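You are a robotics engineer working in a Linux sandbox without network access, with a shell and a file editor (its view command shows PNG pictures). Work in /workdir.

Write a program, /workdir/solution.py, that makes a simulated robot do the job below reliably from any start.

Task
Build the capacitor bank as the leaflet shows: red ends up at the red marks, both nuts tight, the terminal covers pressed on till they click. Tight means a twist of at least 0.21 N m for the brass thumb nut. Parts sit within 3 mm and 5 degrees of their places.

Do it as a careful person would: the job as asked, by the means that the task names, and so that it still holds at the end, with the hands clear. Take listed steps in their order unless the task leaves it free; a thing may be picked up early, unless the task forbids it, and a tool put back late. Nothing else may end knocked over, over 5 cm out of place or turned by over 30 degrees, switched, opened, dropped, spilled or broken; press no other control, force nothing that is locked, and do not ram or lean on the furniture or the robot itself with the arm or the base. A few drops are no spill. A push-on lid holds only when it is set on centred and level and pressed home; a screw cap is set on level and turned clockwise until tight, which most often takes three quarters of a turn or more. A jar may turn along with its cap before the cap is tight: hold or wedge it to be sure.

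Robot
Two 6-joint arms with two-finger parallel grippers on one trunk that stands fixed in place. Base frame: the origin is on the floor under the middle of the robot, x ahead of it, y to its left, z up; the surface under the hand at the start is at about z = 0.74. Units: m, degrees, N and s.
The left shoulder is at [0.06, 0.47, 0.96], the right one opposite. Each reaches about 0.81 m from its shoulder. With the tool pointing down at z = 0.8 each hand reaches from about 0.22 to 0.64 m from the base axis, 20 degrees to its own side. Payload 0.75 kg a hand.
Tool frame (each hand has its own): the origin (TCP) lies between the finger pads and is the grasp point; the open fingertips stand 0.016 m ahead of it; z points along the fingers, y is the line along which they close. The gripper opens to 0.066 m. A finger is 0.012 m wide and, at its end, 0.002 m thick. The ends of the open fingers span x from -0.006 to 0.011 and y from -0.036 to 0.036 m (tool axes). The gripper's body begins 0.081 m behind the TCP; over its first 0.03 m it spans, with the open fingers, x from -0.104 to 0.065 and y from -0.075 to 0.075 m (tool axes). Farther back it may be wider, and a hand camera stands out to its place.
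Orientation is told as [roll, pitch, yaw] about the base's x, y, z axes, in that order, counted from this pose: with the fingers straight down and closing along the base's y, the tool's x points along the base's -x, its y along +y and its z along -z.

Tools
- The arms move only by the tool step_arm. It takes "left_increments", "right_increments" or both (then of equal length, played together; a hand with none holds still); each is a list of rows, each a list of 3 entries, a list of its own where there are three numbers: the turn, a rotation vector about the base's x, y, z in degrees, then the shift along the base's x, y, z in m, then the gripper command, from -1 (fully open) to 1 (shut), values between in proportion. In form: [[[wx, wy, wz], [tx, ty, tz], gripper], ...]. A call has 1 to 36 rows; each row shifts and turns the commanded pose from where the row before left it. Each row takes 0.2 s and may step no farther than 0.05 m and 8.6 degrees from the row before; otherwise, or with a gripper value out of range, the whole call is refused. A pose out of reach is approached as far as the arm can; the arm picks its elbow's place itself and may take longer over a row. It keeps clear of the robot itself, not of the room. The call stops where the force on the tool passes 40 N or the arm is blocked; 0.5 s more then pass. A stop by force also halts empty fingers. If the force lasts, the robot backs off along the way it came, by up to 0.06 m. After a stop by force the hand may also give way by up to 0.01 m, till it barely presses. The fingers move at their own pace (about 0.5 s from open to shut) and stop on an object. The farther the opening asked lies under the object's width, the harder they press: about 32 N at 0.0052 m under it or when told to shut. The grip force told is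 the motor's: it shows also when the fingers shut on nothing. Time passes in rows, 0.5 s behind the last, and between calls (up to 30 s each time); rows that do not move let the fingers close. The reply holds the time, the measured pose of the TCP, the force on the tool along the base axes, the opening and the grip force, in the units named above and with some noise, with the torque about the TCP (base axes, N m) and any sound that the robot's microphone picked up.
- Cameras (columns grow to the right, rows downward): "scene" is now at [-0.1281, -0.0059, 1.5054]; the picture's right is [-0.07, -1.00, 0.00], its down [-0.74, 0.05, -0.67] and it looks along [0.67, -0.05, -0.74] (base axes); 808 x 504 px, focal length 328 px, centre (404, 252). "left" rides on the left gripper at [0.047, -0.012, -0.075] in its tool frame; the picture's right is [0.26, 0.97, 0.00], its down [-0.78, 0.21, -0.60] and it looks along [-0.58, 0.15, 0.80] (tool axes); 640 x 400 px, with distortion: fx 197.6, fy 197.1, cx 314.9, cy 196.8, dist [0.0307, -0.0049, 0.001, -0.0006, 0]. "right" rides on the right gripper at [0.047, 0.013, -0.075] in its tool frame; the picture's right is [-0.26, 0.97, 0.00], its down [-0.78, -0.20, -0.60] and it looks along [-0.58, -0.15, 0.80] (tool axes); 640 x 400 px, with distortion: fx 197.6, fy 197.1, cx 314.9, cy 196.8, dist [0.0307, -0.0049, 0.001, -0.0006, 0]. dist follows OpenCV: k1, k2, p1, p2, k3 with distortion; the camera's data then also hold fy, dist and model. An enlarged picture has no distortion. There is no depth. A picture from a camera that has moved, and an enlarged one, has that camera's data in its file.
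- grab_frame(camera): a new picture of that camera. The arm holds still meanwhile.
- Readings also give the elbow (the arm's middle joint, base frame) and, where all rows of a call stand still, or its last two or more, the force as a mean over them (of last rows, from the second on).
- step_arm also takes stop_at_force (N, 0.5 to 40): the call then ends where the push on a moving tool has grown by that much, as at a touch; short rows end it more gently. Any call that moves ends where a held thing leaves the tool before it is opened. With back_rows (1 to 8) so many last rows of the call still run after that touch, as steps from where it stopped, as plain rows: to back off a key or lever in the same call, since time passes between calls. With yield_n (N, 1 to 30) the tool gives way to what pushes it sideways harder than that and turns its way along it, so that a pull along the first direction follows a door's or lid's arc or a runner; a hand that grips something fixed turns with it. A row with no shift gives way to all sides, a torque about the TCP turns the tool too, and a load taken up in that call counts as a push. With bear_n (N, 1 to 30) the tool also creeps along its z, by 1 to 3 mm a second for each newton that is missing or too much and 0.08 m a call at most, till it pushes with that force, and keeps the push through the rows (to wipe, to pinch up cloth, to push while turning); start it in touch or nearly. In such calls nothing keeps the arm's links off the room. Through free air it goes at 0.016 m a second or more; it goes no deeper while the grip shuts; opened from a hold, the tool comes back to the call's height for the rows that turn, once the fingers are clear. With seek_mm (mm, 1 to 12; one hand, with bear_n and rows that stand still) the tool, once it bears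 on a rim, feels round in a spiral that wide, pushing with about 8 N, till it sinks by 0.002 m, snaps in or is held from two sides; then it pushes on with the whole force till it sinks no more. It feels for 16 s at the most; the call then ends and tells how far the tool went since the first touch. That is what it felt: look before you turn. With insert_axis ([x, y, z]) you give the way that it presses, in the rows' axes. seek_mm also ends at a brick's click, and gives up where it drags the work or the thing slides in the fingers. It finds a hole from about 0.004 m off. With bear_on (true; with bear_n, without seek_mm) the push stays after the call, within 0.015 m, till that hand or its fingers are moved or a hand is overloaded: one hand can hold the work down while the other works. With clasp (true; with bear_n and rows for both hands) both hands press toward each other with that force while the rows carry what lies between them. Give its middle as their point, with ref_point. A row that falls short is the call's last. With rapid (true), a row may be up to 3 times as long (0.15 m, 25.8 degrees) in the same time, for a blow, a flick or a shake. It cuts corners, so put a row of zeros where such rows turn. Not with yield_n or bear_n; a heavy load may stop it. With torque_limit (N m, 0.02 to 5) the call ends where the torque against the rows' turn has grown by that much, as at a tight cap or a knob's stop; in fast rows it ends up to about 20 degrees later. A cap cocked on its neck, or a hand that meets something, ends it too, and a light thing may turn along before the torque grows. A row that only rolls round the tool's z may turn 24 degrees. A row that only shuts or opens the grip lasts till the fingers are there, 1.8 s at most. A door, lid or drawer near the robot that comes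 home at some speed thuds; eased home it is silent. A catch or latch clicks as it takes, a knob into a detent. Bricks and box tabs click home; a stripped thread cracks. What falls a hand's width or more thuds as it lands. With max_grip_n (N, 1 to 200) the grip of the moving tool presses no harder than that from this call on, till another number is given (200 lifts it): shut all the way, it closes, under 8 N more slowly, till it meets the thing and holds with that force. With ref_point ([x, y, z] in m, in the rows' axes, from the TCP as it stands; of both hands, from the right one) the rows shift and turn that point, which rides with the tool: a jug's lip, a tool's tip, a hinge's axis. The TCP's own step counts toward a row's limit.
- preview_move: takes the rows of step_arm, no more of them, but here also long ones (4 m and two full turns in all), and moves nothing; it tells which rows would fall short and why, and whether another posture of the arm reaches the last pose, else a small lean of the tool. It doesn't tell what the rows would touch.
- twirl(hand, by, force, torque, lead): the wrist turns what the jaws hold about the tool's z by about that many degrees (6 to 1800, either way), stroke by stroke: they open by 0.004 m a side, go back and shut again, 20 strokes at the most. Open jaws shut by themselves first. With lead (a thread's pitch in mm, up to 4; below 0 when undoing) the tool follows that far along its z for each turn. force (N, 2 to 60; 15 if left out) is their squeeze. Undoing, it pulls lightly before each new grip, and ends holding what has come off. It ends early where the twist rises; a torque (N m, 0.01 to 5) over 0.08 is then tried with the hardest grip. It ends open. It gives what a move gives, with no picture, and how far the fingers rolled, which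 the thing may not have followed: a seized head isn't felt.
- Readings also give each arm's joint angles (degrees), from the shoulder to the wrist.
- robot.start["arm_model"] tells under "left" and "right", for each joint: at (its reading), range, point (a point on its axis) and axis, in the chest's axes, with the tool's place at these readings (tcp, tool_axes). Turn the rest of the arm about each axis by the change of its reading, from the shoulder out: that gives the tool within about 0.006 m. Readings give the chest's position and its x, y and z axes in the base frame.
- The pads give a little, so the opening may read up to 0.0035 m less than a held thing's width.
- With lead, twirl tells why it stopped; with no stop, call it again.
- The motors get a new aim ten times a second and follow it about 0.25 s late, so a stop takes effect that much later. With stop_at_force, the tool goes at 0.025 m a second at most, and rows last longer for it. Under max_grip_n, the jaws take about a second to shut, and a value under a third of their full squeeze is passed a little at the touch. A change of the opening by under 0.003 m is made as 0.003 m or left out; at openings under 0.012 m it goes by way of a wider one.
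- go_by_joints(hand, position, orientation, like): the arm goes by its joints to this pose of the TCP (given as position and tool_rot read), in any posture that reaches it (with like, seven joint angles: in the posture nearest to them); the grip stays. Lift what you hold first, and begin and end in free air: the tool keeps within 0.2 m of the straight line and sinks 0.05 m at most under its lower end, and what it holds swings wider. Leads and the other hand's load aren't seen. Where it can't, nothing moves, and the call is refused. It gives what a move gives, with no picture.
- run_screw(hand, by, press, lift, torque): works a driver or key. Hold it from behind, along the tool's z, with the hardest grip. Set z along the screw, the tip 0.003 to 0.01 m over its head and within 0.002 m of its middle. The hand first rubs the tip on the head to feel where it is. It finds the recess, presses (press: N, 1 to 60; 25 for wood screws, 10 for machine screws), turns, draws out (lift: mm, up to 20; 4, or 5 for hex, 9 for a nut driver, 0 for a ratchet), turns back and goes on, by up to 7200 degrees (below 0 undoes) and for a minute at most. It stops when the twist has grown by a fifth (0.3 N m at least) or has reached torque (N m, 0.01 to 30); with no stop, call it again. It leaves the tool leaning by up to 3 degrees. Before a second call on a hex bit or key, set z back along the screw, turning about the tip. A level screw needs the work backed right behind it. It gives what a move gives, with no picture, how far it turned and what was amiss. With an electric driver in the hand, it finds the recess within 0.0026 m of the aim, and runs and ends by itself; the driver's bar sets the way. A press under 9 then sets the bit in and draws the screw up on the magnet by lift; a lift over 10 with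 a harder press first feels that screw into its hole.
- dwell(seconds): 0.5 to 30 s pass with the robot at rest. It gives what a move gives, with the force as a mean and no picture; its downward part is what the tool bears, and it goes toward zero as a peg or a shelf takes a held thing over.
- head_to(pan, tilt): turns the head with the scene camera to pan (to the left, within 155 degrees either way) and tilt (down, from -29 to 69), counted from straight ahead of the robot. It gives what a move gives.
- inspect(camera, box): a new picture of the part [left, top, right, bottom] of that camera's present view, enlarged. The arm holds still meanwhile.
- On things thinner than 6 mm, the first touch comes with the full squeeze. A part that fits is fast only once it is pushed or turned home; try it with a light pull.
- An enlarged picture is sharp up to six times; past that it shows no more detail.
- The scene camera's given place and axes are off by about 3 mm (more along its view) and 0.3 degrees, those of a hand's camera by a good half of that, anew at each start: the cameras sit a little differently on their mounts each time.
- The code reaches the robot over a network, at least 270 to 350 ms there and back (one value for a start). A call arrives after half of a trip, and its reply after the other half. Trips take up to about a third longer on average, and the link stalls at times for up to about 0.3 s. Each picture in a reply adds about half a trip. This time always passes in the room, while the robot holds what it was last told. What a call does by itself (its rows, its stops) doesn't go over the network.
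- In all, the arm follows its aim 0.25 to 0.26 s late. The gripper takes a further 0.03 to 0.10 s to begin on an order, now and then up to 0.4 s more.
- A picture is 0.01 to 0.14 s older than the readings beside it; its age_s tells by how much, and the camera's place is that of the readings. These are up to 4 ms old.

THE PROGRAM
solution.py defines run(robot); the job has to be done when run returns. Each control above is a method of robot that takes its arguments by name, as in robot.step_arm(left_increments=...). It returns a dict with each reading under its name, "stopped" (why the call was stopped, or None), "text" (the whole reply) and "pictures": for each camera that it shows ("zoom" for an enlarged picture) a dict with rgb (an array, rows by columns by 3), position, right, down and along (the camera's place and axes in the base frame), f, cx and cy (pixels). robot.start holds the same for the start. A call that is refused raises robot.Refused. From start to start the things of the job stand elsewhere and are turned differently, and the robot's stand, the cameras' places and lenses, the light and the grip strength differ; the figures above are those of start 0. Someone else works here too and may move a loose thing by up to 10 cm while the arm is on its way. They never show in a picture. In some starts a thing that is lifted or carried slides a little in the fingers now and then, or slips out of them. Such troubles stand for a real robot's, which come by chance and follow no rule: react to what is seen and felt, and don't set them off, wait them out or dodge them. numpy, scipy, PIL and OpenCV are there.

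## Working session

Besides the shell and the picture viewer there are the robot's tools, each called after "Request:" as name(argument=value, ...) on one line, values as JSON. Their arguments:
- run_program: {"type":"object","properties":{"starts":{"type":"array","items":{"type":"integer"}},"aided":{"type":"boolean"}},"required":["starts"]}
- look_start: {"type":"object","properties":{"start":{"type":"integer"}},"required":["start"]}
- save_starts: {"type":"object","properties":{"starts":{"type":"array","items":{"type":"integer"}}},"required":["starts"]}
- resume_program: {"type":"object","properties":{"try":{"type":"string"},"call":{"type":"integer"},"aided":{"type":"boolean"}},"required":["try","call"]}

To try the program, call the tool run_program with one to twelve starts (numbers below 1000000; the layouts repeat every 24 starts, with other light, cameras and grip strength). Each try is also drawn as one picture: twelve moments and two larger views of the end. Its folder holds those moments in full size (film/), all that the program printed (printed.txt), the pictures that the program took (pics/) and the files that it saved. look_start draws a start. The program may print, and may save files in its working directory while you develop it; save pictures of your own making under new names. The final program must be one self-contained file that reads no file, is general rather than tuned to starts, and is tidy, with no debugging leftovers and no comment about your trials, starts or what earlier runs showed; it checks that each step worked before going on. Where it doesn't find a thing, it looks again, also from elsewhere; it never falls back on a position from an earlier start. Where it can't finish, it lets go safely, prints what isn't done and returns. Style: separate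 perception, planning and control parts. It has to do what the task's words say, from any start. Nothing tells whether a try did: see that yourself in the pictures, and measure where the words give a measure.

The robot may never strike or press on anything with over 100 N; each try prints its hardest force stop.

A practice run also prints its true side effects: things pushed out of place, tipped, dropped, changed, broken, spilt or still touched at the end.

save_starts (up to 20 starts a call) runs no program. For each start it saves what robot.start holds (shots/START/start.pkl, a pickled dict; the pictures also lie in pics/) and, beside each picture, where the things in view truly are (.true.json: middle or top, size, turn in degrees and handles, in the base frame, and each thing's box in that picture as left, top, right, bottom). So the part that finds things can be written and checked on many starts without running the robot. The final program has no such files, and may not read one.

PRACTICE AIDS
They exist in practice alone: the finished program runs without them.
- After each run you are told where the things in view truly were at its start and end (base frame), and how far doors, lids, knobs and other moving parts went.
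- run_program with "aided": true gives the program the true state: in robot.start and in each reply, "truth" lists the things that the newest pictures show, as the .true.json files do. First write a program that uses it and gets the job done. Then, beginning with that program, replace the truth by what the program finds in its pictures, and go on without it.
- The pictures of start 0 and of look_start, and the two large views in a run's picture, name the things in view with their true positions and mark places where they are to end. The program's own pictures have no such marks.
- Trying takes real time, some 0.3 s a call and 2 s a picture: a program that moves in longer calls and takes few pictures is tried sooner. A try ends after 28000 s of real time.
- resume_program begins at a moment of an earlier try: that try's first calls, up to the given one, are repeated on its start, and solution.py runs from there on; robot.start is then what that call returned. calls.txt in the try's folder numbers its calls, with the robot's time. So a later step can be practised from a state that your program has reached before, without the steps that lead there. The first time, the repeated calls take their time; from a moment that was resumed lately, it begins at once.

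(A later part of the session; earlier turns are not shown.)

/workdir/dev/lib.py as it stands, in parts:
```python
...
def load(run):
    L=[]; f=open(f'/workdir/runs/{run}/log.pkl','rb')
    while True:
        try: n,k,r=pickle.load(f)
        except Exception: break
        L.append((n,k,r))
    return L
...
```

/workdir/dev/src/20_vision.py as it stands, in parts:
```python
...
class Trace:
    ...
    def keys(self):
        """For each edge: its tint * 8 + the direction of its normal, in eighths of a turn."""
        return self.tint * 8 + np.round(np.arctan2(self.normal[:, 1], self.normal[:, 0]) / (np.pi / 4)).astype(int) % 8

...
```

```bash
cd /workdir/dev/src; cat 70_job.py 75_work.py 77_fasten.py
```

```text
# ======================================================================================
# Control: the bench as the robot knows it
# ======================================================================================

def seat_slack(part):
    """The play of a part in its seat."""
    return lying_slack(part, 0.7, {"link": 1.0, "spacer": 0.2, "bar": 0.2}.get(part.kind, 0), 0.25,
                       {"spacer": 0.1, "bar": 0.1}.get(part.kind, 0.5))


class Bench:
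    """The robot and what it has seen of the table."""

    def __init__(self, robot):
        self.rig = Rig(robot)
        self.holder, self.loose, self.seated = None, [], []
        self.walls = [Body(DECK, np.eye(4))]

    @property
    def bodies(self):
        return [self.holder] + self.seated + self.loose if self.holder else []

    def room(self, arm, without=()):
        return Room([b for b in self.bodies if b not in without] + self.rig.partner(arm).bodies(), self.walls)

    def travel(self, arm, goal, opening=None, without=()):
        """Takes an arm to a pose through free air."""
        widest = max(arm.opening, opening or 0)
        route = plan_route(arm.calibration, self.room(arm, without), lambda q: arm.bodies(q, widest)[:-1], arm.q,
                           arm.calibration.joints(goal))
        if route is None:
            raise Trouble(f"no free way for the {arm.side} arm")
        if opening is not None:
            arm.grip = grip_command(opening)
        reply = arm.follow(route, pace=0.03 if arm.load else 0.04)
        note("travel", arm.side, len(route), tw(twist_between(goal, arm.T)), "q", arm.q / DEG)  #DEV
        if reply["stopped"]:
            raise Trouble(f"the {arm.side} arm was stopped: {reply['stopped']}")

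    def park(self, arm):
        aside = np.sign(arm.chain.shoulder[1])
        self.travel(arm, tool_pose((0.24, 0.55 * aside - 0.05, 1.08), -Z, Y))

    def survey(self):
        """Finds all the parts, and with them the scene camera's true pose."""
        view = self.rig.panorama(BENCH)
        given, finder = view.T, Finder(view)
        self.holder, = finder.find("holder", 1, [])
        self.holder.T[2, 3] = rest_poses("holder")[0][2, 3]
        level = lying_slack(self.holder, 8, 2, 0.05, 0.01)
        self.holder.T = turned(self.holder.T, swing(self.holder.axis, Z), self.holder.p)
        refine([view], [self.holder], {view: slack(4, 0.35), self.holder: level})
        self.walls.append(Body(LEAFLET, pose(self.holder.p)))
        for kind in list(COUNTS)[1:]:
            self.loose += finder.find(kind, COUNTS[kind], self.bodies + self.walls)
        free = {body: lying_slack(body, 5, 3, 0.4, 0.2) for body in self.loose}
        heights = {body: min((T[2, 3] - body.p[2] for T in rest_poses(body.kind)), key=abs) for body in self.loose}
        priors = {body: shifted(body.T, Z * height) for body, height in heights.items()}
        (trace,), _ = refine([view], self.bodies, {view: slack(4, 0.35), self.holder: level, **free}, self.walls,
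                             priors={view: given, **priors})
        self.rig.scene_error = view.T @ inverse(given)
        overlay(trace, "survey")  #DEV

    def take_bearings(self, arm):
        """Learns from a look at the holder where the hand truly is. Tells whether that worked."""
        view, landmarks = self.rig.view(arm.side), [self.holder] + self.seated
        others = self.loose + [a.load for a in self.rig.arms.values() if a.load]
        before = view.T
        case("bearings", view, landmarks, arm.calibration.slack(arm.q), others)  #DEV
        search(view, landmarks, view, arm.calibration.slack(arm.q), others)
        free = {view: 3 * arm.calibration.slack(arm.q), **{part: seat_slack(part) for part in self.seated}}
        (trace,), spreads = refine([view], landmarks, free, others, priors={part: part.seat for part in self.seated})
        share, in_sight = trace.support()
        note("bearings", arm.side, f"{share:.2f} {in_sight:.0f}", tw(twist_between(before, view.T)), "sd", tw(np.sqrt(np.diag(spreads[view]))))  #DEV
        overlay(trace, "bearings")  #DEV
        if share < 0.6 or in_sight < 25:
            return False
        arm.calibration.learn(arm.q, view.camera, 2 * spreads[view] + covariance(slack(0.1, 0.03)))
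        arm.stands_at(arm.chain.pose(arm.q))
        return True

    def calibrate(self, arm):
        """Looks at the holder from several sides, with the hand rolled, to learn the arm's errors."""
        aside = np.sign(arm.chain.shoulder[1])
        for x, y, roll, lean in [(-60, 200, 0, 25), (-20, 190, -80, 20), (-100, 130, 60, 25), (-20, 150, 130, 25),
                                 (-130, 220, -140, 5), (-40, 240, 20, 0)]:
            p = self.holder.p + np.array([x, aside * y - (70 if aside < 0 else -30) * aside, 190]) * MM
            out = unit((p - arm.chain.shoulder) * (1, 1, 0))
            forward = turn(np.cross(out, Z) * lean * DEG) @ -Z
            goal = tool_pose(p, forward, turn(Z * aside * -roll * DEG) @ np.cross(Z, out))
            if arm.chain.ease(arm.calibration.joints(goal)) > 0:
                self.travel(arm, goal)
                self.take_bearings(arm)
        note("errors", arm.calibration.errors / arm.calibration.SPREAD, np.sqrt(np.diag(arm.calibration.doubt)) / arm.calibration.SPREAD)  #DEV
# ======================================================================================
# Control: picking up, passing on and putting in
# ======================================================================================

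def misfit(part, seat):
    """How a part lies off a pose: the shift, and the angle that its symmetry doesn't explain."""
    tilt = angle(part.axis, seat[:3, 2])
    if part.kind in PLATES:
        tilt = max(min(tilt, np.pi - tilt), np.arcsin(min(size(np.cross(part.T[:3, 1], seat[:3, 1])), 1)))
    return part.p - seat[:3, 3], tilt


class Worker(Bench):
    """The robot's skills with single parts."""

    def others(self, *but):
        return [b for b in self.bodies + [a.load for a in self.rig.arms.values() if a.load] if b not in but]

    def sight(self, camera, part, basis):
        """Finds a part near where it is believed to be. Tells whether it is there."""
        view, before = self.rig.close_up(camera, [part], 0.015), part.T
        case(part.kind.replace(" ", "_"), view, part, basis, self.others(part))  #DEV
        trace, spread = locate(view, [part], part, basis, self.others(part))
        share, in_sight = trace.support()
        note("sight", camera, part.kind, f"{share:.2f} {in_sight:.0f}", tw(twist_between(before, part.T)), "sd", tw(np.sqrt(np.diag(spread))))  #DEV
        overlay(trace, "sight")  #DEV
        if share < 0.5 or in_sight < 10:
            part.T = before
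            return False
        return True

    def check_hold(self, arm):
        """Measures how the load sits in the fingers."""
        if abs(arm.opening - width_of(arm.load.kind)) > 5 * MM:
            raise Trouble(f"the {arm.load.kind} isn't in the hand")
        if not self.sight(arm.side, arm.load, slack(np.array([2.5, 0.6, 2.5]), np.array([0.6, 3, 0.6]), arm.T[:3, :3])):
            raise Trouble(f"the {arm.load.kind} doesn't show in the hand")
        if arm.load.kind in ("spacer", "bar"):
            self.sight("scene", arm.load, slack(np.array([0.5, 3, 0.5]), np.array([0.3, 0.2, 0.15]), arm.load.T[:3, :3]))
        arm.hold = inverse(arm.T) @ arm.load.T

    def look(self, arm):
        self.take_bearings(arm)
        self.check_hold(arm)

    def feel_floor(self, arm):
        """Touches the holder's floor lightly, to learn how far ahead of the camera the fingertips are."""
        goal = tool_pose(carry(self.holder.T, (0, -0.104, TIP)), -Z, -X)
        self.travel(arm, shifted(goal, Z * 0.03), 0.012)
        self.take_bearings(arm)
        for gap in (0.012, 0.005):
            arm.steer(shifted(goal, Z * gap))
        for _ in range(8):
            before = arm.T[2, 3]
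            arm.steer(shifted(goal, Z * (before - goal[2, 3] - 0.003)), free=False)
            if before - arm.T[2, 3] < 0.4 * MM and before - goal[2, 3] < 0.004:
                break
        self.take_bearings(arm)
        note("floor", (goal[2, 3] - arm.T[2, 3]) * 1e3, arm.calibration.errors[6:9] * 1e3)  #DEV
        arm.calibration.learn_height(arm.q, goal[2, 3] - arm.T[2, 3])
        note("floor", (goal[2, 3] - arm.T[2, 3]) * 1e3, arm.calibration.errors[6:9] * 1e3)  #DEV
        arm.glide(shifted(goal, Z * 0.03))

    def grasp(self, arm, part, grip, toward, doubt):
        """Closes in on a part from a direction and grips it. doubt(mm) gives the part's slack."""
        for gaps, off in (((0.018,), 4), ((0.007, 0.002, 0), 1.5)):
            if not self.sight(arm.side, part, doubt(off)):
                raise Trouble(f"the {part.kind} isn't where it was")
            for gap in gaps:
                arm.steer(backed(part.T @ grip, gap, toward))
                note("  down", gap, tw(twist_between(backed(part.T @ grip, gap, toward), arm.T)))  #DEV
        for _ in range(3):
            miss = arm.T[:3, 3] - (part.T @ grip)[:3, 3]
            if size(miss[:2]) < 1.2 * MM and abs(miss[2]) < (1.5 if part.kind == "cell" else 0.7) * MM:
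                break
            arm.steer(part.T @ grip)
            note("  again", tw(twist_between(part.T @ grip, arm.T)))  #DEV
        hold = inverse(arm.T) @ part.T
        arm.set_grip(1.0)
        note("grasp", part.kind, arm.opening * 1e3, arm.force, tw(twist_between(part.T @ grip, arm.T)))  #DEV
        if abs(arm.opening - width_of(part.kind)) > 5 * MM:
            raise Trouble(f"the fingers missed the {part.kind}")
        arm.load, arm.hold = part, shifted(hold, -Y * (hold[1, 3] - inverse(grip)[1, 3]))

    def pick(self, arm, part, tool):
        """Comes down on a part, grips it and lifts it."""
        self.travel(arm, backed(tool, 0.055 if part.kind == "cell" else 0.045, Z), min(width_of(part.kind) + 0.014, WIDEST))
        self.take_bearings(arm)
        self.grasp(arm, part, inverse(part.T) @ tool, Z, lambda off: lying_slack(part, off, off, 0.15, 0.2))
        self.loose.remove(part)
        arm.glide(shifted(arm.T, Z * 0.035))
        self.check_hold(arm)

    def pass_on(self, giver, goal):
        """Passes a cell to the other hand, on its way to a goal."""
        taker, cell = self.rig.partner(giver), giver.load
        room = Room(self.bodies, self.walls)
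        plans = (plan_handover(giver, taker, room, grip)[1] for grip in passing_grips(taker, room, goal))
        give, take = next(filter(None, plans), (None, None))
        if give is None:
            raise Trouble("no way to pass the cell on")
        grip = inverse(give @ giver.hold) @ take
        self.travel(taker, backed(take, 0.07), WIDEST)
        self.travel(giver, give)
        self.check_hold(giver)
        taker.glide(backed(cell.T @ grip, 0.045))
        giver.load = None
        self.loose.append(cell)
        self.grasp(taker, cell, grip, None, lambda off: slack(off, np.array([0.6, 0.6, 0]) * off, cell.T[:3, :3]))
        self.loose.remove(cell)
        giver.set_grip(-1.0)
        note("passed", tw(twist_between(take, taker.T)), tw(twist_between(give, giver.T)), giver.force, taker.force)  #DEV
        giver.glide(backed(giver.T, 0.06))
        self.check_hold(taker)
        return taker

    def fetch_cell(self, goal):
        """Gets a cell into the right hand, gripped at the end that is to be on top."""
        arms = self.rig.left, self.rig.right
        self.park(self.rig.right)
        (cost, arm, tool), cell = min(((plan_cell(arms, [self.room(arm, [cell]) for arm in arms], cell, goal), cell)
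                                       for cell in self.loose if cell.kind == "cell"), key=lambda option: option[0][0])
        note("fetch", cost, arm.side, cell.p)  #DEV
        if tool is None:
            raise Trouble("no cell can be gripped")
        self.pick(arm, cell, tool)
        while arm is self.rig.left or arm.hold[2, 2] * goal[2, 2] > -0.7:
            arm = self.pass_on(arm, goal)
        self.park(self.rig.left)

    def bring(self, arm, goal, **options):
        """Steers the load to a pose. Tells how far its guides then are from their places, seen from above."""
        arm.steer(goal @ inverse(arm.hold), guides(arm.load), **options)
        return guides(arm.load) - carry(goal @ inverse(arm.load.T), guides(arm.load))

    def line_up(self, arm, seat, gap):
        """Brings the load right over its seat."""
        for _ in range(5):
            miss = self.bring(arm, shifted(seat, Z * gap))
            note("  line", gap, (miss * 1e3).round(1).ravel(), tw(twist_between(seat, arm.load.T))[3:])  #DEV
            if np.abs(miss[:, :2]).max() < 0.7 * MM and miss[:, 2].min() < 1.5 * MM:
                break

    def sink(self, arm, seat, floor):
        """Lets the load down, giving way to its guides, to a height over its seat or till it sinks no more."""
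        press, aside = 0.003, np.zeros(3)
        while press < 0.007:
            height = arm.load.p[2] - seat[2, 3]
            if height < floor:
                break
            miss = self.bring(arm, shifted(seat, aside + Z * max(height - press, -0.003)), free=False)
            sunk = height - (arm.load.p[2] - seat[2, 3])
            note("  sink", round(press * 1e3, 1), (aside[:2] * 1e3).round(1), tw(twist_between(seat, arm.load.T)))  #DEV
            if sunk > 0.6 * MM:
                press = 0.003
            elif height - sunk < 1.2 * MM:
                break
            else:
                press, aside = press + 0.0012, aside + 0.7 * miss.mean(0) * (1, 1, 0)

    def seat_for(self, place):
        """The pose for a place's part, shifted by the play of the parts that it is slipped over."""
        goal = self.holder.T @ place.T
        plays = [carry(under.part.T @ inverse(under.part.seat), goal[:3, 3]) - goal[:3, 3] + under.part.seat[:3, 3]
                 - carry(self.holder.T, under.T[:3, 3]) for under in place.over]
        return shifted(goal, np.mean(plays, 0) * (1, 1, 0)) if plays else goal

    def hover(self, arm, place):
        """Carries the load to just above its guides. Gives its pose in the seat."""
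        kind = place.kind
        _, tool = best_stance(arm, self.room(arm), stances(kind, self.seat_for(place), inverse(arm.hold)),
                              width_of(kind) + 0.006, place.depth + 0.02)
        if tool is None:
            raise Trouble(f"no way to put in the {place.name}")
        seat = tool @ arm.hold
        self.travel(arm, shifted(tool, Z * (place.depth + 0.025)))
        for gap in (0.012, 0.005):
            self.look(arm)
            seat = pose(self.seat_for(place)[:3, 3], seat[:3, :3])
            miss = self.bring(arm, shifted(seat, Z * (place.depth + gap)))
            note("  bring", gap, (miss * 1e3).round(1).ravel())  #DEV
        return seat

    def insert(self, arm, place, seat):
        """Lets the load down to a height over its seat. Where it catches on a rim, it is lifted and tried a little aside."""
        rest = place.rest
        for attempt in range(8):
            aim = shifted(seat, about(2, 2.4 * attempt) @ X * 0.8 * MM * np.sqrt(attempt))
            self.line_up(arm, aim, place.depth + 0.002)
            for floor in ([place.depth - 0.01] if place.depth - rest > 0.02 else []) + [rest - 0.002]:
                self.sink(arm, aim, floor)
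                self.look(arm)
                shift, tilt = misfit(arm.load, seat)
                note("held at", tw(twist_between(seat, arm.load.T)))  #DEV
                if shift[2] > max(floor, rest) + 2 * MM or tilt > (1.2 if place.kind in ("spacer", "bar") else 4) * DEG:
                    break
            else:
                return
            arm.glide(shifted(arm.T, Z * (place.depth + 0.007 - shift[2])), free=False)
            self.look(arm)
        raise Trouble(f"the {place.name} doesn't go in")

    def let_go(self, arm):
        """Opens the fingers a little and draws them away."""
        part, arm.load = arm.load, None
        arm.relax()
        arm.set_grip(grip_command(width_of(part.kind) + 0.007))
        arm.glide(backed(arm.T, 0.048 if part.kind == "cell" else 0.035, Z))

    def put(self, arm, place):
        part, seat = arm.load, self.hover(arm, place)
        self.insert(arm, place, seat)
        self.let_go(arm)
        part.seat, place.part = seat, part
        self.seated.append(part)
        self.take_bearings(arm)
        self.sight(arm.side, part, slack(1.5, 1.5))
        note("seated at", tw(twist_between(seat, part.T)), "trim", arm.trim.ravel() / DEG)  #DEV
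# ======================================================================================
# Control: screwing down the nuts and pressing on the covers
# ======================================================================================

PITCH = 1.25 * MM
ROLL = 155 * DEG   # how far the wrist rolls either way


class Fitter(Worker):
    """The robot's skills with parts that have to be made fast."""

    def nut_height(self, arm, place):
        """Measures how far a nut stands above the bar."""
        nut = place.part
        self.take_bearings(arm)
        if not self.sight(arm.side, nut, slack(np.array([0.4, 0.4, 1.5]), np.array([0.4, 0.4, 0]))):
            raise Trouble(f"{place.name} doesn't show on its post")
        seat = self.seat_for(place)
        nut.T = nut.seat = shifted(seat, Z * (nut.p[2] - seat[2, 3]))
        return nut.p[2] - seat[2, 3]

    def straddle(self, arm, place):
        """Centres the open fingers on a nut, whatever the wrist's roll."""
        for attempt in range(4):
            stance = turning_stance(arm, place.part, self.seat_for(place))[1]
            goal = stance @ pose(R=about(2, arm.q[5] - arm.calibration.joints(stance)[5]))
            miss = twist_between(goal, arm.T)
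            note("  straddle", tw(miss))  #DEV
            if size(miss[:2]) < 1.8 * MM and -1.2 * MM < miss[2] < 2 * MM and size(miss[3:]) < 2.5 * DEG:
                break
            arm.steer(goal)
        if attempt:
            arm.relax()

    def reach_nut(self, place):
        """Brings the hand that reaches a nut best to it."""
        seat = self.seat_for(place)
        arm = min(self.rig.arms.values(), key=lambda arm: turning_stance(arm, place.part, seat)[0])
        lean, stance = turning_stance(arm, place.part, seat)
        note("reach", arm.side, lean / DEG)  #DEV
        self.travel(arm, backed(stance, 0.04), width_of("nut") + 0.011)
        self.nut_height(arm, place)
        for gap in (0.015, 0.004):
            arm.steer(backed(stance, gap))
        return arm

    def run_down(self, arm, place):
        """Spins a nut down with a light grip, till it all but touches the bar."""
        nut = place.part
        height = self.nut_height(arm, place)
        for stroke in range(14):
            sweep = min((height - 0.4 * MM) / PITCH * 2 * np.pi, 2 * ROLL)
            if sweep < 60 * DEG:
                return
            arm.roll(-sweep / 2, torque_limit=0.6)
            self.straddle(arm, place)
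            arm.set_grip(grip_command(width_of("nut") - 0.003))
            note("shut", arm.opening * 1e3)  #DEV
            reply = arm.roll(sweep / 2, torque_limit=0.3)
            note("rolled", arm.q / DEG, arm.force, arm.torque)  #DEV
            arm.set_grip(grip_command(width_of("nut") + 0.011))
            nut.T = nut.seat = shifted(nut.T, -Z * PITCH * sweep / (2 * np.pi))
            height = self.nut_height(arm, place)
            note("HEIGHT", height * 1e3)  #DEV
        raise Trouble(f"{place.name} doesn't run down")
```

```bash
cd /workdir/dev; for f in exp7.py exp9.py exp12.py exp13.py exp16.py; do echo "#### $f"; cat $f; done; cat nt; ls ../runs; ls ../shots | head -30
```

```text
#### exp7.py
def run(robot):
    global ROBOT; ROBOT=robot=Logged(robot)
    try: job(robot)
    except Exception: note(traceback.format_exc())
def job(robot):
    B=Worker(robot); rig=B.rig
    for arm in rig.arms.values(): B.park(arm)
    rig.call('head_to',pan=0,tilt=52)
    B.survey()
    B.calibrate(rig.left); B.park(rig.left); B.calibrate(rig.right)
    arm=rig.right; B.places=leaflet(); B.feel_floor(arm)
    for place in B.places[:3]:
        checkpoint(B,place.name)
        goal=B.holder.T@place.T
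        (cost,tool),part=min(((plan_carry(arm,B.room(arm,[p]),p,goal,place.depth+0.02),p) for p in B.loose if p.kind==place.kind),key=lambda o:o[0][0])
        B.pick(arm,part,tool); B.put(arm,place)
    checkpoint(B,'end')
#### exp9.py
def job(robot):
    B=restore(STATE); rig=B.rig; arm=rig.right
    for b in B.seated:
        if not hasattr(b,'seat'): b.seat=b.T
    for place in B.places[FIRST:LAST]:
        checkpoint(B,place.name)
        goal=B.holder.T@place.T
        if place.kind=='cell': B.fetch_cell(goal)
        else:
            (cost,tool),part=min(((plan_carry(arm,B.room(arm,[p]),p,goal,place.depth+0.02),p) for p in B.loose if p.kind==place.kind),key=lambda o:o[0][0])
            B.pick(arm,part,tool)
        checkpoint(B,place.name+' put')
        B.put(arm,place)
    checkpoint(B,'end')
#### exp12.py
def job(robot):
    B=restore('/workdir/runs/019_start1/state_720.pkl'); rig=B.rig; arm=rig.right; B.__class__=Fitter; renew(B)
    bar=B.places[14].part; bar.T=bar.seat
    for place in B.places[15:17]:
        goal=B.holder.T@place.T
        (cost,tool),part=min(((plan_carry(arm,B.room(arm,[p]),p,goal,place.depth+0.02),p) for p in B.loose if p.kind==place.kind),key=lambda o:o[0][0])
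        note('lean',angle(tool[:3,2],-Z)/DEG)
        B.pick(arm,part,tool); B.put(arm,place); part.seat=part.T
        checkpoint(B,place.name+' on')
    for place in B.places[15:17]:
        arm=B.reach_nut(place); B.run_down(arm,place)
        checkpoint(B,place.name+' down')
#### exp13.py
def job(robot):
    B=Worker(robot); rig=B.rig; arm=rig.left
    def show(label,r=None):
        note(label,'q',arm.q/DEG,'e',(arm.chain.joints(arm.command)-arm.q)/DEG,'F',arm.force,'p',tw(twist_between(arm.command,arm.chain.pose(arm.q))))
    def rolls():
        for to in (-150,-60,30,120,30,-60,-150,0):
            arm.roll(to*DEG); show(f' roll {to}')
    def sync():
        C=arm.command; e=Rotation.from_matrix(C[:3,:3]@np.diag([-1.0,1,-1])).as_euler('xyz',degrees=True)
        t=ROBOT.t; r=rig.call('go_by_joints',hand=arm.side,position=C[:3,3].tolist(),orientation=e.tolist()); show(f'sync {ROBOT.t-t:.1f}')
        arm.send([arm.command]*3); show('still')
    show('start'); note(arm.command)
    out=unit(np.array([.41,-.41,0]))
    goal=tool_pose(arm.chain.shoulder*(1,1,0)+0.578*out+Z*0.93,-Z,np.cross(Z,out))
    arm.follow([arm.calibration.joints(goal)]); arm.relax(); show('there')
    rolls(); sync(); rolls(); sync()
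    r=arm.glide(shifted(arm.T,-0.03*out),stop_at_force=0.5); show('stopped'); arm.recall_command(); show('recalled')
    arm.glide(goal); arm.relax(); show('there'); rolls(); sync(); rolls()
    r=arm.roll(100*DEG,pace=5*DEG,torque_limit=0.02); show('torque stop'); arm.send([arm.command]*3); show('still'); rolls()
#### exp16.py
def job(robot):
    B=Worker(robot); rig=B.rig; arm=rig.right
    def sync():
        C=arm.command; e=Rotation.from_matrix(C[:3,:3]@np.diag([-1.0,1,-1])).as_euler('xyz',degrees=True)
        rig.call('go_by_joints',hand=arm.side,position=C[:3,3].tolist(),orientation=e.tolist())
    PLAY=[0,0,0,0]
    def lead(self,q,heading):
        _, elbow, wrist, _ = self.chain.unfold(q)
        reach, forearm = (size((wrist - joint)[:2]) for joint in (self.chain.shoulder, elbow))
        sag, play = np.array([[0, -3.1 * reach, -1.5 * forearm, 0, 0, 0], [PLAY[0], 2.3 * reach, 1.4 * forearm, *PLAY[1:]]]) * DEG
        return sag + play * heading + self.trim.mean(0) + np.diff(self.trim, axis=0)[0] * heading / 2
    Arm.lead=lead
    def steer(self, goal, points=None, **options):
        full = self.calibration.joints(goal) - self.q
        rates = self.chain.rates(self.q)
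        arms = (carry(self.T, [Z * TIP]) if points is None else points) - self.T[:3, 3]
        effect = np.vstack([(rates[:3] + np.cross(rates[3:].T, way).T) * [[1], [1], [0.35]] for way in arms] + [rates[3:] * 0.03])
        jolts = (np.linalg.norm(effect, axis=0) * np.array([0.06, 0.1, 0.12, 0.05, 0.06, 0.1]) * DEG) ** 2
        steps = [np.linalg.lstsq(effect * moving, effect @ full, rcond=None)[0] * moving for moving in itertools.product((0, 1), repeat=6)]
        step = min(steps, key=lambda step: size(effect @ (step - full)) ** 2 + jolts @ (step != 0))
        return self.follow([self.q + step], 0.008 if size(goal[:3, 3] - self.T[:3, 3]) > 0.008 else 0.003, **options)
    B.park(rig.left); R={}; L=[]
    for k,(p,lean) in enumerate((((0.47,-0.26,0.90),0),((0.47,-0.05,0.90),10),((0.47,0.05,0.90),30))):
        out=unit((np.array(p)-arm.chain.shoulder)*(1,1,0))
        goal=tool_pose(p,np.sin(lean*DEG)*out-np.cos(lean*DEG)*Z,np.cross(Z,out))
        arm.follow([arm.calibration.joints(goal)]); arm.relax(); sync(); note('q',arm.q/DEG)
        for v,(play,fn) in enumerate(itertools.product(([.08,0,0,0],[.12,.12,.2,.2],[.15,.22,.38,.3]),(Arm.steer,steer))):
            PLAY[:]=play; dice=np.random.default_rng(k); E=[]
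            for t in range(9):
                g=shifted(goal,np.r_[dice.normal(size=2)*1.5,(8,3,0)[t%3]]*MM); e=[]
                for _ in range(3):
                    q=arm.q; fn(arm,g); m=twist_between(g@pose(Z*TIP),arm.T@pose(Z*TIP)); e.append([size(m[:2])*1e3,m[2]*1e3,size(m[3:])/DEG])
                E.append(e)
            note(k,play,'new' if v%2 else 'old',np.sqrt(np.mean(np.square(E),0)).T.ravel()); R[k,v]=np.array(E)
    pickle.dump(R,open('R.pkl','wb'))
#!/bin/bash
# nt RUN [from-pattern] : compact notes
sed -n "/${2:-=====}/,\$p" /workdir/runs/$1/notes.txt | sed 's/  */ /g; s/\[ /[/g; s/ \]/]/g; s/-0\.\([] ]\)/0\1/g; s/\.\([] ]\)/\1/g; s/ sd \[.*//' | cut -c1-170
002_start0
003_start0
004_start0
004_start1
005_start0
006_start0
006_start1
006_start2
008_start11
008_start4
008_start6
009_start1
009_start10
009_start11
009_start13
009_start2
009_start7
010_start1
010_start4
011_start1
011_start4
012_start4
013_start4
014_start1
014_start4
015_start1
016_start1
017_start1
018_start1
019_start1
020_start1
021_start1
022_start1
023_start1
024_start1
025_start1
026_start0
026_start1
026_start2
026_start4
0
1
10
11
12
13
14
15
16
17
18
19
2
3
4
5
6
7
8
9
```

```bash
cd /workdir; ls start0/pics; cat shots/1/pics/*scene*.true.json 2>/dev/null | head -60; ls shots/1 shots/1/pics; cat dev/lib.py; cat dev/sh.py; cat dev/fitlathe.py
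```

```text
000_left.json
000_left.png
000_right.json
000_right.png
000_scene.json
000_scene.png
{"time_s": 0.0, "things": [{"name": "capacitor cell", "centre": [0.312, 0.274, 0.763], "size": [0.046, 0.046, 0.089], "yaw": 149.0, "tilt": 90, "foot_top_z": [0.74, 0.786], "box": [201, 312, 239, 352]}, {"name": "capacitor cell", "centre": [0.471, 0.228, 0.792], "size": [0.046, 0.046, 0.089], "yaw": 74.0, "tilt": 180, "foot_top_z": [0.747, 0.836], "box": [222, 247, 252, 280]}, {"name": "capacitor cell", "centre": [0.384, 0.044, 0.763], "size": [0.046, 0.046, 0.089], "yaw": 109.0, "tilt": 90, "foot_top_z": [0.74, 0.786], "box": [301, 270, 339, 294]}, {"name": "capacitor cell", "centre": [0.395, 0.152, 0.792], "size": [0.046, 0.046, 0.089], "yaw": 102.0, "tilt": 180, "foot_top_z": [0.747, 0.836], "box": [256, 265, 285, 298]}, {"name": "capacitor cell", "centre": [0.678, 0.145, 0.763], "size": [0.046, 0.046, 0.089], "yaw": -29.0, "tilt": 90, "foot_top_z": [0.74, 0.786]}, {"name": "capacitor cell", "centre": [0.547, 0.228, 0.792], "size": [0.046, 0.046, 0.089], "yaw": 130.0, "tilt": 180, "foot_top_z": [0.747, 0.836], "box": [223, 224, 252, 255]}, {"name": "link bar", "centre": [0.329, -0.117, 0.756], "size": [0.078, 0.024, 0.005], "yaw": 5.0, "tilt": 0, "foot_top_z": [0.754, 0.759], "box": [380, 273, 399, 301]}, {"name": "link bar", "centre": [0.333, -0.168, 0.756], "size": [0.078, 0.024, 0.005], "yaw": 2.0, "tilt": 0, "foot_top_z": [0.754, 0.759], "box": [400, 267, 419, 295]}, {"name": "link bar", "centre": [0.337, -0.22, 0.756], "size": [0.078, 0.024, 0.005], "yaw": 4.0, "tilt": 0, "foot_top_z": [0.754, 0.759], "box": [419, 261, 439, 288]}, {"name": "link bar", "centre": [0.341, -0.272, 0.756], "size": [0.078, 0.024, 0.005], "yaw": 6.0, "tilt": 0, "foot_top_z": [0.754, 0.759],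 "box": [437, 256, 459, 282]}, {"name": "link bar", "centre": [0.344, -0.324, 0.756], "size": [0.078, 0.024, 0.005], "yaw": 3.0, "tilt": 0, "foot_top_z": [0.754, 0.759], "box": [456, 250, 477, 276]}, {"name": "cell spacer", "centre": [0.565, -0.13, 0.759], "size": [0.396, 0.058, 0.006], "yaw": -93.0, "tilt": 0, "foot_top_z": [0.756, 0.762], "box": [302, 199, 443, 236]}, {"name": "clamp bar", "centre": [0.642, -0.134, 0.761], "size": [0.396, 0.034, 0.01], "yaw": -93.0, "tilt": 0, "foot_top_z": [0.756, 0.766], "box": [309, 184, 434, 207]}, {"name": "red terminal", "centre": [0.665, -0.42, 0.756], "size": [0.028, 0.028, 0.033], "yaw": -38.0, "tilt": 0, "foot_top_z": [0.74, 0.773], "box": [452, 177, 460, 184]}, {"name": "white terminal", "centre": [0.575, -0.433, 0.756], "size": [0.028, 0.028, 0.033], "yaw": 63.0, "tilt": 0, "foot_top_z": [0.74, 0.773], "box": [466, 191, 475, 203]}, {"name": "red terminal cover", "centre": [0.505, -0.394, 0.751], "size": [0.02, 0.02, 0.022], "yaw": 80.0, "tilt": 0, "foot_top_z": [0.74, 0.762], "box": [464, 211, 471, 221]}]}shots/1:
pics
start.pkl

shots/1/pics:
000_left.json
000_left.png
000_left.true.json
000_right.json
000_right.png
000_right.true.json
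000_scene.json
000_scene.png
000_scene.true.json
# loads the current sources plus offline tools
import glob,pickle,json,sys,time
sys.path.insert(0,'/workdir/dev')
for _f in sorted(glob.glob('/workdir/dev/src/*.py')): exec(compile(open(_f).read(),_f,'exec'))
exec(open('/workdir/dev/tools.py').read())
def load(run):
    L=[]; f=open(f'/workdir/runs/{run}/log.pkl','rb')
    while True:
        try: n,k,r=pickle.load(f)
        except Exception: break
        L.append((n,k,r))
    return L
def pic(r,c=None):
    p=r['pictures']; p=dict(p[c] if c else next(iter(p.values())))
    if p['rgb'].ndim<3: p['rgb']=cv2.imdecode(p['rgb'],1)
    return p
def tw(t): return np.round(np.r_[t[:3]*1e3,t[3:]/DEG],1)

def _ids():
    d={('shape',k):v for k,v in SHAPES.items()}; d.update({('f',k):v for k,v in FINGERS.items()})
    d.update({('g',k):v for k,v in globals().items() if isinstance(v,(type,Shape)) and k[0].isupper()}); d['robot',0]=None
    return d
def unpick(path):
    d=_ids()
    class U(pickle.Unpickler):
        def persistent_load(s,k): return d.get(tuple(k))
    return U(open(path if path.startswith('/') else '/workdir/runs/'+path,'rb')).load()
def load_case(path):
    c=unpick(path); c[0].rgb=cv2.imdecode(c[0].rgb,1).astype(np.float32)/200
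    return c
def note(*a): pass
def overlay(*a): pass
def case(*a): pass
import sys,cv2,glob,numpy as np
# sh.py out cols width files...
out,cols,w=sys.argv[1],int(sys.argv[2]),int(sys.argv[3]); ims=[]
for f in sys.argv[4:]:
    for g in sorted(glob.glob(f if f.startswith('/') else '/workdir/runs/'+f)):
        im=cv2.resize(cv2.imread(g),(w,w*5//8),interpolation=cv2.INTER_AREA); cv2.putText(im,g.split('/')[-2][4:]+' '+g.split('/')[-1][:-4],(4,14),0,0.45,(0,255,255),1,cv2.LINE_AA); ims.append(im)
while len(ims)%cols: ims.append(ims[0]*0)
cv2.imwrite(out,np.vstack([np.hstack(ims[i:i+cols]) for i in range(0,len(ims),cols)]))
# fitlathe.py GLOB [r z fixed ring] : fits the rings of a lathe shape to saved close-ups
exec(open('/workdir/dev/lib.py').read())
files=sorted(f for g in sys.argv[1].split(',') for f in glob.glob('/workdir/runs/'+g)); sym='cell' in sys.argv[1]
fixr=float(sys.argv[2]); data=[]
for f in files:
    v,part,basis,others=load_case(f)
    tr,_=locate(v,[part],part,basis,others)
    (tr,),_=refine([v],[part],{part:slack(3,3)},others,reaches=(4,3))
    if tr.support()[0]>0.5: data.append((v,part,tr,tr.rows.copy()))
def ring(rows):
    r=np.linalg.norm(rows[:,:2],axis=1)*1e3; z=rows[:,2]*1e3; fl=np.abs(rows[:,5])>0.9
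    return [(round(a,1),None if f else round(abs(b) if sym else b,1)) for a,b,f in zip(r,z,fl)]
rings=sorted({k for d in data for k in ring(d[3]) if k[1] is not None},key=lambda k:(k[1],k[0])); radii=sorted({k[0] for k in rings}); zs=sorted({k[1] for k in rings})
n=len(radii)+len(zs); x=np.zeros(n)
for it,reach in enumerate([6,5,4,3,3,2.5,2.5,2.5]):
    H=np.zeros((n,n)); g=np.zeros(n); keep=[]; res=[]
    for v,part,tr,rows0 in data:
        ks=ring(rows0); D=np.zeros((len(ks),3,n)); out=unit(rows0[:,:3]*(1,1,0))
        for i,(r,z) in enumerate(ks):
            D[i,:,radii.index(r)]=out[i]*MM
            if z is not None: D[i,2,len(radii)+zs.index(z)]=MM*(np.sign(rows0[i,2]) if sym else 1)
        tr.rows=rows0.copy(); tr.rows[:,:3]+=D@x; tr.update(); off,sure=tr.match(reach)
        M=np.einsum('ni,nij->nj',tr.normal,tr.motion(part)); A=np.einsum('ni,ij,njk->nk',M[:,:3],part.T[:3,:3],D); Bm=M@slack(3,3)
        w=sure/(1+(off/(0.35*reach))**2)**2/0.5**2
        N=np.linalg.inv(Bm.T@(Bm*w[:,None])+np.eye(6)); C=A.T@(Bm*w[:,None]); b=Bm.T@(w*off)
        H+=A.T@(A*w[:,None])-C@N@C.T; g+=A.T@(w*off)-C@N@b; keep.append((part,N,C,b)); res+=list(off[sure>.3])
    P=np.eye(n)*1.0; t=np.zeros(n); k=int(np.argmin(np.abs(np.array(radii)-fixr))); P[k,k]=1e7; t[k]=fixr-radii[k]
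    if not sym: P[len(radii),len(radii)]=1e7
    dx=np.linalg.solve(H+P,g+P@(t-x)); x+=dx
    for part,N,C,b in keep: part.T=nudged(part.T,slack(3,3)@(N@(b-C.T@dx)))
    print('median',np.median(np.abs(res)).round(2),end=' ')
sd=np.sqrt(np.diag(np.linalg.inv(H+P)))
print('\nn',len(data)); print('radii',[f'{a}->{a+d:.2f}±{s:.2f}' for a,d,s in zip(radii,x,sd)]); print('z',[f'{a}->{a+d:.2f}±{s:.2f}' for a,d,s in zip(zs,x[len(radii):],sd[len(radii):])])
```

View /workdir/start0/pics/000_scene.png

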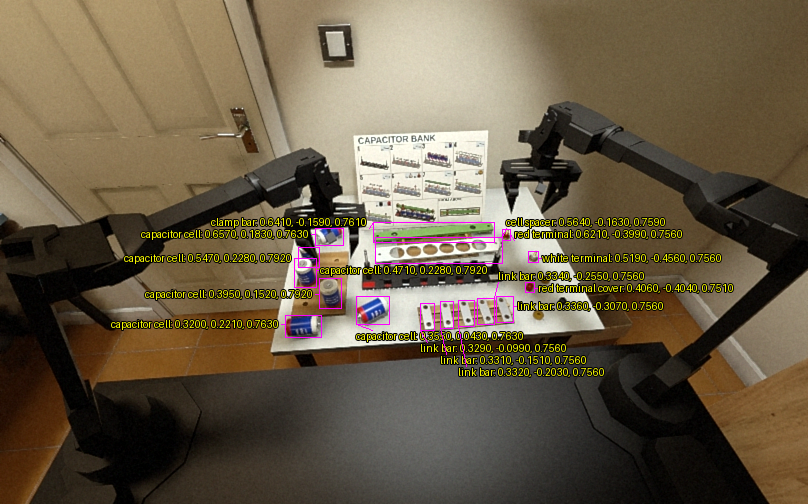

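```bash
cd /workdir/dev; grep -h -A4 "torque stop" ../runs/02[345]*/notes.txt | sed 's/  */ /g' | cut -c1-260 | head; grep -h "  !" ../runs/020_start1/notes.txt ../runs/021_start1/notes.txt ../runs/022_start1/notes.txt ../runs/023_start1/notes.txt | cut -c1-330 | sort -k3 | uniq -f1 | head -20; python3 - <<'P'
exec(open('/workdir/dev/lib.py').read())
L=load('022_start1')
print([k for k in L[-1][2].keys()]); print([k for k in L[5][2].keys()]); 
for n,k,r in L[-8:]:
    if n=='step_arm': print(r['text']); break
P
```

```text
[44] torque stop q [-44.96 56.18 24.39 -0.15 99.76 99.72] e [ 0.01 -1.33 -1.37 0.01 0.57 0.28] F [-0.4 0.2 -2.6] p [ -1.5 1.3 -20.5 1.5 1.5 0.3]
[45] still q [-44.95 56.28 24.14 -0.15 99.91 99.73] e [ 0. -1.43 -1.11 0.01 0.42 0.27] F [ 0.6 0.6 -2.1] p [ -1.4 1.3 -20.2 1.5 1.5 0.3]
[46] roll -150 q [ -44.97 56.26 25.23 -0.13 99.28 -149.49] e [ 0.03 -1.41 -2.2 -0.02 1.04 -0.5 ] F [ 22.1 -21.5 4.2] p [ -2. 1.7 -25.6 1.8 1.8 -0.5]
[47] roll -60 q [-44.93 56.21 24.08 -0.2 100.17 -60.17] e [-0.01 -1.37 -1.04 0.06 0.15 0.16] F [ 9.2 -8.5 1.6] p [ -1.9 1.8 -19.2 1.6 1.6 0.2]
[48] roll 30 q [-44.93 56.39 21.8 -0.22 101.23 29.92] e [-0.01 -1.56 1.26 0.07 -0.93 0.08] F [-18.5 19.4 -5.6] p [-0.6 0.4 -9.3 0.8 0.9 0.1]
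[23]   ! step_arm stopped in row 1 (left hand): the force on the tool changed by as much as was asked; the commanded pose now lies on the row's line, as far along as the tool got ["stopped in row 1 (left hand): the force on the tool changed by as much as was asked; the commanded pose now lies on the row's line, as far along as t
[1057]   ! step_arm stopped in row 14 (left hand): the force on the tool passed its limit at 40 N (the readings are from after the stop); the commanded pose is now the measured one ['stopped in row 14 (left hand): the force on the tool passed its limit at 40 N (the readings are from after the stop); the commanded pose is now the
[751]   ! twirl the grip shut on nothing ['fingers rolled: 151.0', 'strokes: 4', 'stopped: the grip shut on nothing']
[755]   ! twirl the jaws are shut, and hold nothing ['fingers rolled: 0.0', 'strokes: 0', 'stopped: the jaws are shut, and hold nothing']
['stopped', 'text', '4.31 times; it has an f, cx and cy of its own', 'pictures', 'real']
['stopped', 'text', '4.23 times; it has an f, cx and cy of its own', 'pictures', 'real']
t: 1789.6
left_position: [0.4633, 0.0576, 0.8827]
left_tool_rot: [3.5, 1.7, 104.1]
left_force: [28.0, -25.9, 1.7]
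left_ft_torque: [0.26, 0.41, 0.01]
left_grip_width: 0.0386
left_finger_force: 0.0
left_joint angles: [44.3, 54.0, 0.0, 37.2, 3.9, 89.1, 148.2]
left_elbow: [0.259, 0.276, 1.0881]
right_position: [0.4671, -0.3153, 0.8726]
right_tool_rot: [-2.4, 0.0, -10.9]
right_force: [-0.3, 0.2, 0.0]
right_ft_torque: [0.0, -0.03, 0.04]
right_grip_width: 0.0386
right_finger_force: 0.0
right_joint angles: [21.8, 23.5, 0.0, 94.1, -2.2, 63.8, 33.6]
right_elbow: [0.222, -0.4048, 1.2109]
left joints allow a turn about the tool's z of: [320.0, -20.0]
chest position: [-0.0001, 0.0001, 0.9599]
chest axes: [[1.0, 0.0, 0.0], [0.0, 1.0, 0.0], [0.0, 0.0, 1.0]]
head pan, tilt: [0.0, 51.9]
```

```bash
cd /workdir/dev; ./nt 022_start1 "nut 1 on" | head -120
```

```text
[755] ===== nut 1 on t=1308 real=122
[755] lean 29.961636680852358
[756] travel right 3 [-0.1 0.1 -0.3 0.4 0 0] q [21.3 17.09 130.07 -43.78 48.13 131.7]
[757] bearings right 0.00 0 [0 0 0 0 0 0]
[758] sight right nut 0.77 126 [0.1 -0.7 0.4 -0.1 0 -2.3]
[759] down 0.018 [-1.1 0.4 -0.1 0.2 0.1 0]
[760] sight right nut 0.75 128 [-0.1 0.4 0.3 -0.1 0.1 0]
[761] down 0.007 [-0.8 0.1 0.5 0.4 0.3 0]
[762] down 0.002 [0.8 -0.4 0.3 0.2 -0.3 -0.1]
[763] down 0 [0.4 -0.4 0.2 0.2 -0.3 -0.2]
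[764] grasp nut 26.4 [-2.5 -1.3 6.3] [0.4 -0.4 0 0.2 -0.3 -0.1]
[766] sight right nut 0.91 105 [-0.3 1.9 0.8 0.8 0.1 0]
[767] travel right 2 [-2 -0.6 -3.5 -0.9 0.1 -0.3] q [53.59 49.23 46.32 -7.21 56.69 9.45]
[768] bearings right 0.71 244 [-0.3 0 -1.2 -0.2 -0.7 -0.1]
[769] sight right nut 0.88 104 [0.2 0.1 -0.1 0.1 -0.1 0]
[770] bring 0.012 [-3.2 -0.9 -2.9]
[771] bearings right 0.72 278 [-0.3 0.3 -0.1 -0.1 -0.1 0]
[772] sight right nut 0.85 104 [0.3 0.2 -0.2 0.1 -0.1 0]
[773] bring 0.005 [-1.5 -2.1 -1.1]
[774] line 0.020000000000000004 [-1.3 -1.6 -2.9] [-0.5 0.1 0]
[775] line 0.020000000000000004 [0.6 1.7 3.6] [0.2 -0.4 -0.1]
[776] line 0.020000000000000004 [-1 -0.1 -2.8] [0 0.1 0]
[777] line 0.020000000000000004 [-0.2 -1.1 -1.8] [-0.3 0.1 -0.1]
[778] line 0.020000000000000004 [0.1 -0.3 -0.3] [-0.2 -0.1 -0.1]
[779] sink 3.0 [0 0] [-0.3 1.4 18.8 0.2 -0.1 0.3]
[780] sink 3.0 [0 0] [-0.2 1.5 18.8 0.2 -0.1 0.3]
[781] sink 4.2 [-0.1 1.1] [0.2 2.2 18.7 0.4 -0.2 0.3]
[782] sink 5.4 [0.1 1.8] [1.4 4.3 18.8 0.7 -0.3 0.3]
[783] sink 6.6 [1 3.6] [2.4 5.7 18.9 0.9 -0.3 0.3]
[784] bearings right 0.76 272 [-0.2 -0.4 0 0 -0.5 0]
[785] sight right nut 0.87 104 [-0.2 -0.1 0.1 -0.1 0.3 0]
[785] held at [2.2 5.4 19 0.7 -0.1 0.2]
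[787] bearings right 0.77 264 [0.2 -0.2 -0.2 -0.2 -0.4 -0.2]
[788] sight right nut 0.85 104 [0 0 0 0 0 0]
[789] line 0.020000000000000004 [0.7 0.9 0.6] [0.2 0 0.1]
[790] line 0.020000000000000004 [-0.2 1.2 0.7] [0.4 0.3 0]
[791] line 0.020000000000000004 [-0.7 0.8 -0.3] [0.3 0.3 0.4]
[792] line 0.020000000000000004 [0.2 0.3 0.6] [-0.1 -0.2 0.2]
[793] sink 3.0 [0 0] [0 0.2 19 0.1 -0.2 -0.1]
[794] sink 3.0 [0 0] [0.1 0.3 18.9 0.1 -0.2 -0.1]
[795] sink 4.2 [0.1 0.2] [0.2 0.4 18.9 0.1 -0.2 -0.1]
[796] sink 5.4 [0.2 0.4] [0.9 1.7 19 0.3 -0.4 0]
[797] sink 6.6 [0.7 1.3] [1.2 2 19 0.3 -0.5 -0.1]
[798] bearings right 0.78 277 [-0.6 0.1 -0.2 0.1 -0.3 0.1]
[799] sight right nut 0.85 104 [0.2 0.2 -0.2 0 -0.1 0]
[799] held at [0.8 2.8 19 0.4 -0.7 0]
[801] bearings right 0.76 269 [0.2 -0.5 0 -0.1 -0.4 -0.1]
[802] sight right nut 0.85 104 [0 0 0 0 0 0]
[803] line 0.020000000000000004 [1 -0.8 2.5] [0.2 0 0]
[804] line 0.020000000000000004 [-0.7 -0.6 -2.6] [-0.4 0.2 -0.1]
[805] sink 3.0 [0 0] [0.8 1 18.3 0 -0.3 -0.1]
[806] sink 4.2 [0.5 0.7] [0.3 0.8 17.8 0.3 -0.3 -0.1]
[807] sink 5.4 [0.4 0.8] [0.4 1.1 17.8 0.1 -0.2 0]
[808] sink 6.6 [0.4 1] [0.6 1.8 18.2 0.2 -0.4 0]
[809] bearings right 0.77 276 [-0.9 0.1 0.2 0.2 -0.2 0.2]
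[810] sight right nut 0.83 104 [-0.6 -0.5 0.1 -2.1 2.6 0]
[810] held at [0.1 0.3 18.3 -1.9 2.1 -0.1]
[812] bearings right 0.76 267 [0.1 -0.4 0.1 0 -0.4 0]
[813] sight right nut 0.85 104 [-0.1 -0.1 0.1 0 -0.1 0]
[814] line 0.020000000000000004 [0.5 1.1 0.2] [-0.1 0 -0.1]
[815] line 0.020000000000000004 [1.2 1.4 1.2] [0.1 -0.3 -0.1]
[816] line 0.020000000000000004 [0.4 0.2 0.5] [-0.2 0 -0.1]
[817] sink 3.0 [0 0] [0.1 0 18.8 -0.1 -0.1 0]
[818] sink 3.0 [0 0] [0.7 0.5 19 0.1 -0.4 0]
[819] sink 4.2 [0.5 0.3] [0.8 0.7 18.9 0.1 -0.4 0]
[820] sink 5.4 [0.7 0.6] [0.9 0.9 18.9 0.2 -0.4 0]
[821] sink 6.6 [0.8 0.8] [1.1 1.7 18.7 0.4 -0.5 -0.1]
[822] bearings right 0.79 263 [0.2 0.5 -0.2 -0.1 -0.3 -0.2]
[823] sight right nut 0.82 104 [0 0 0 -0.2 0.3 0]
[823] held at [1.9 2.7 19 0.2 -0.3 0]
[825] bearings right 0.76 249 [0.1 -0.2 0 0 -0.3 -0.1]
[826] sight right nut 0.83 104 [0 0 0 0 -0.1 0]
[827] line 0.020000000000000004 [0.3 -1.4 0.6] [-0.1 -0.2 0]
[828] line 0.020000000000000004 [0.4 0.6 2.8] [0.3 0.1 -0.2]
[829] line 0.020000000000000004 [-0.4 0.2 -1.8] [-0.2 0.3 0.1]
[830] sink 3.0 [0 0] [0.7 0.8 18 0 0 0.1]
[831] sink 4.2 [0.5 0.5] [1.5 1.2 17.5 0.3 -0.4 0.2]
[832] sink 5.4 [1.2 1] [1.5 1.2 17.6 0.3 -0.3 0.1]
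[833] sink 6.6 [1.4 1.2] [1.5 1.3 17.6 0.4 -0.2 0.2]
[834] bearings right 0.78 277 [-0.4 -0.1 0.1 0.1 -0.2 -0.1]
[835] sight right nut 0.83 100 [-0.8 -0.9 0.3 -4 3.8 0]
[835] held at [-0.7 0.1 17.9 -3.6 3.5 0.1]
[837] bearings right 0.76 269 [0 -0.3 -0.1 0.1 -0.3 0]
[838] sight right nut 0.79 103 [-0.2 -0.1 0.1 0 0.1 0]
[839] line 0.020000000000000004 [0.3 0.7 -0.2] [-0.1 0.2 0]
[840] line 0.020000000000000004 [1.2 1.1 2.3] [0 0 -0.1]
[841] line 0.020000000000000004 [0.4 0.4 0.9] [-0.3 0.1 0.1]
[842] sink 3.0 [0 0] [-0.1 0.3 18.7 -0.2 0.1 0.2]
[843] sink 3.0 [0 0] [1.2 1.3 19.1 0.6 -0.6 0.3]
[844] sink 4.2 [0.8 0.9] [1.5 1.4 19.1 0.3 -0.1 0.2]
[845] sink 5.4 [1.3 1.3] [2.2 2 19.1 0.6 -0.4 0.2]
[846] sink 6.6 [1.9 1.8] [2.5 3.2 19.2 0.5 -0.2 0.2]
[847] bearings right 0.79 251 [-0.3 -0.1 -0.2 0 -0.1 -0.1]
[848] sight right nut 0.83 102 [0.1 0.1 -0.1 -0.1 0 0]
[848] held at [5.1 2.7 19.3 0.5 -0.5 0]
[850] bearings right 0.83 235 [0 -0.2 0.2 0 -0.1 -0.1]
[851] sight right nut 0.80 102 [0.1 0.1 0 0.1 0 0]
[852] line 0.020000000000000004 [0.7 0.5 1.4] [0.1 -0.1 0]
[853] line 0.020000000000000004 [0.2 -0.4 0.3] [-0.2 0.1 0]
[854] sink 3.0 [0 0] [0 -0.3 18.8 0 -0.1 0]
[855] sink 3.0 [0 0] [0 -0.3 18.7 0 -0.1 -0.1]
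[856] sink 4.2 [0 -0.2] [0.2 0 18.8 0.1 -0.2 -0.1]
[857] sink 5.4 [0.1 -0.1] [0.3 0.2 18.8 0.2 -0.2 0.1]
[858] sink 6.6 [0.2 0.1] [0.5 0.4 19 0.2 -0.2 0.1]
[859] bearings right 0.73 262 [-0.2 0.1 -0.1 0 -0.2 -0.1]
[860] sight right nut 0.82 102 [0 0 0 0 0.1 0]
[860] held at [-0.1 2.6 18.9 0.2 -0.2 0]
[862] bearings right 0.80 248 [-0.1 -0.2 0.2 -0.1 0 -0.2]
[863] sight right nut 0.81 102 [-0.1 0 0 0 0 0]
[864] line 0.020000000000000004 [-0.5 1.3 1.7] [-0.2 0.2 -0.1]
[865] line 0.020000000000000004 [-0.7 -0.5 -0.7] [-0.4 0.4 -0.1]
[866] line 0.020000000000000004 [-0.8 -0.7 -1] [-0.4 0.4 -0.1]
[867] line 0.020000000000000004 [-0.5 0.8 0.2] [-0.2 0 0.2]
[868] line 0.020000000000000004 [-0.3 1 0] [0 -0.1 0.2]
[869] sink 3.0 [0 0] [-0.1 -0.2 17.8 -0.1 -0.3 -0.2]
[870] sink 3.0 [0 0] [-0.4 0 16.8 -0.1 -0.1 -0.2]
[871] sink 3.0 [0 0] [-0.1 0.2 16.5 0.1 -0.1 -0.3]
[872] sink 4.2 [-0.1 0.1] [0.1 0.3 15.9 0.1 -0.2 -0.4]
[873] sink 5.4 [0.1 0.2] [0.1 0.3 13.7 0.1 -0.1 -0.3]
[874] sink 3.0 [0.1 0.2] [0.1 0.3 13.5 0.1 -0.1 -0.4]
```

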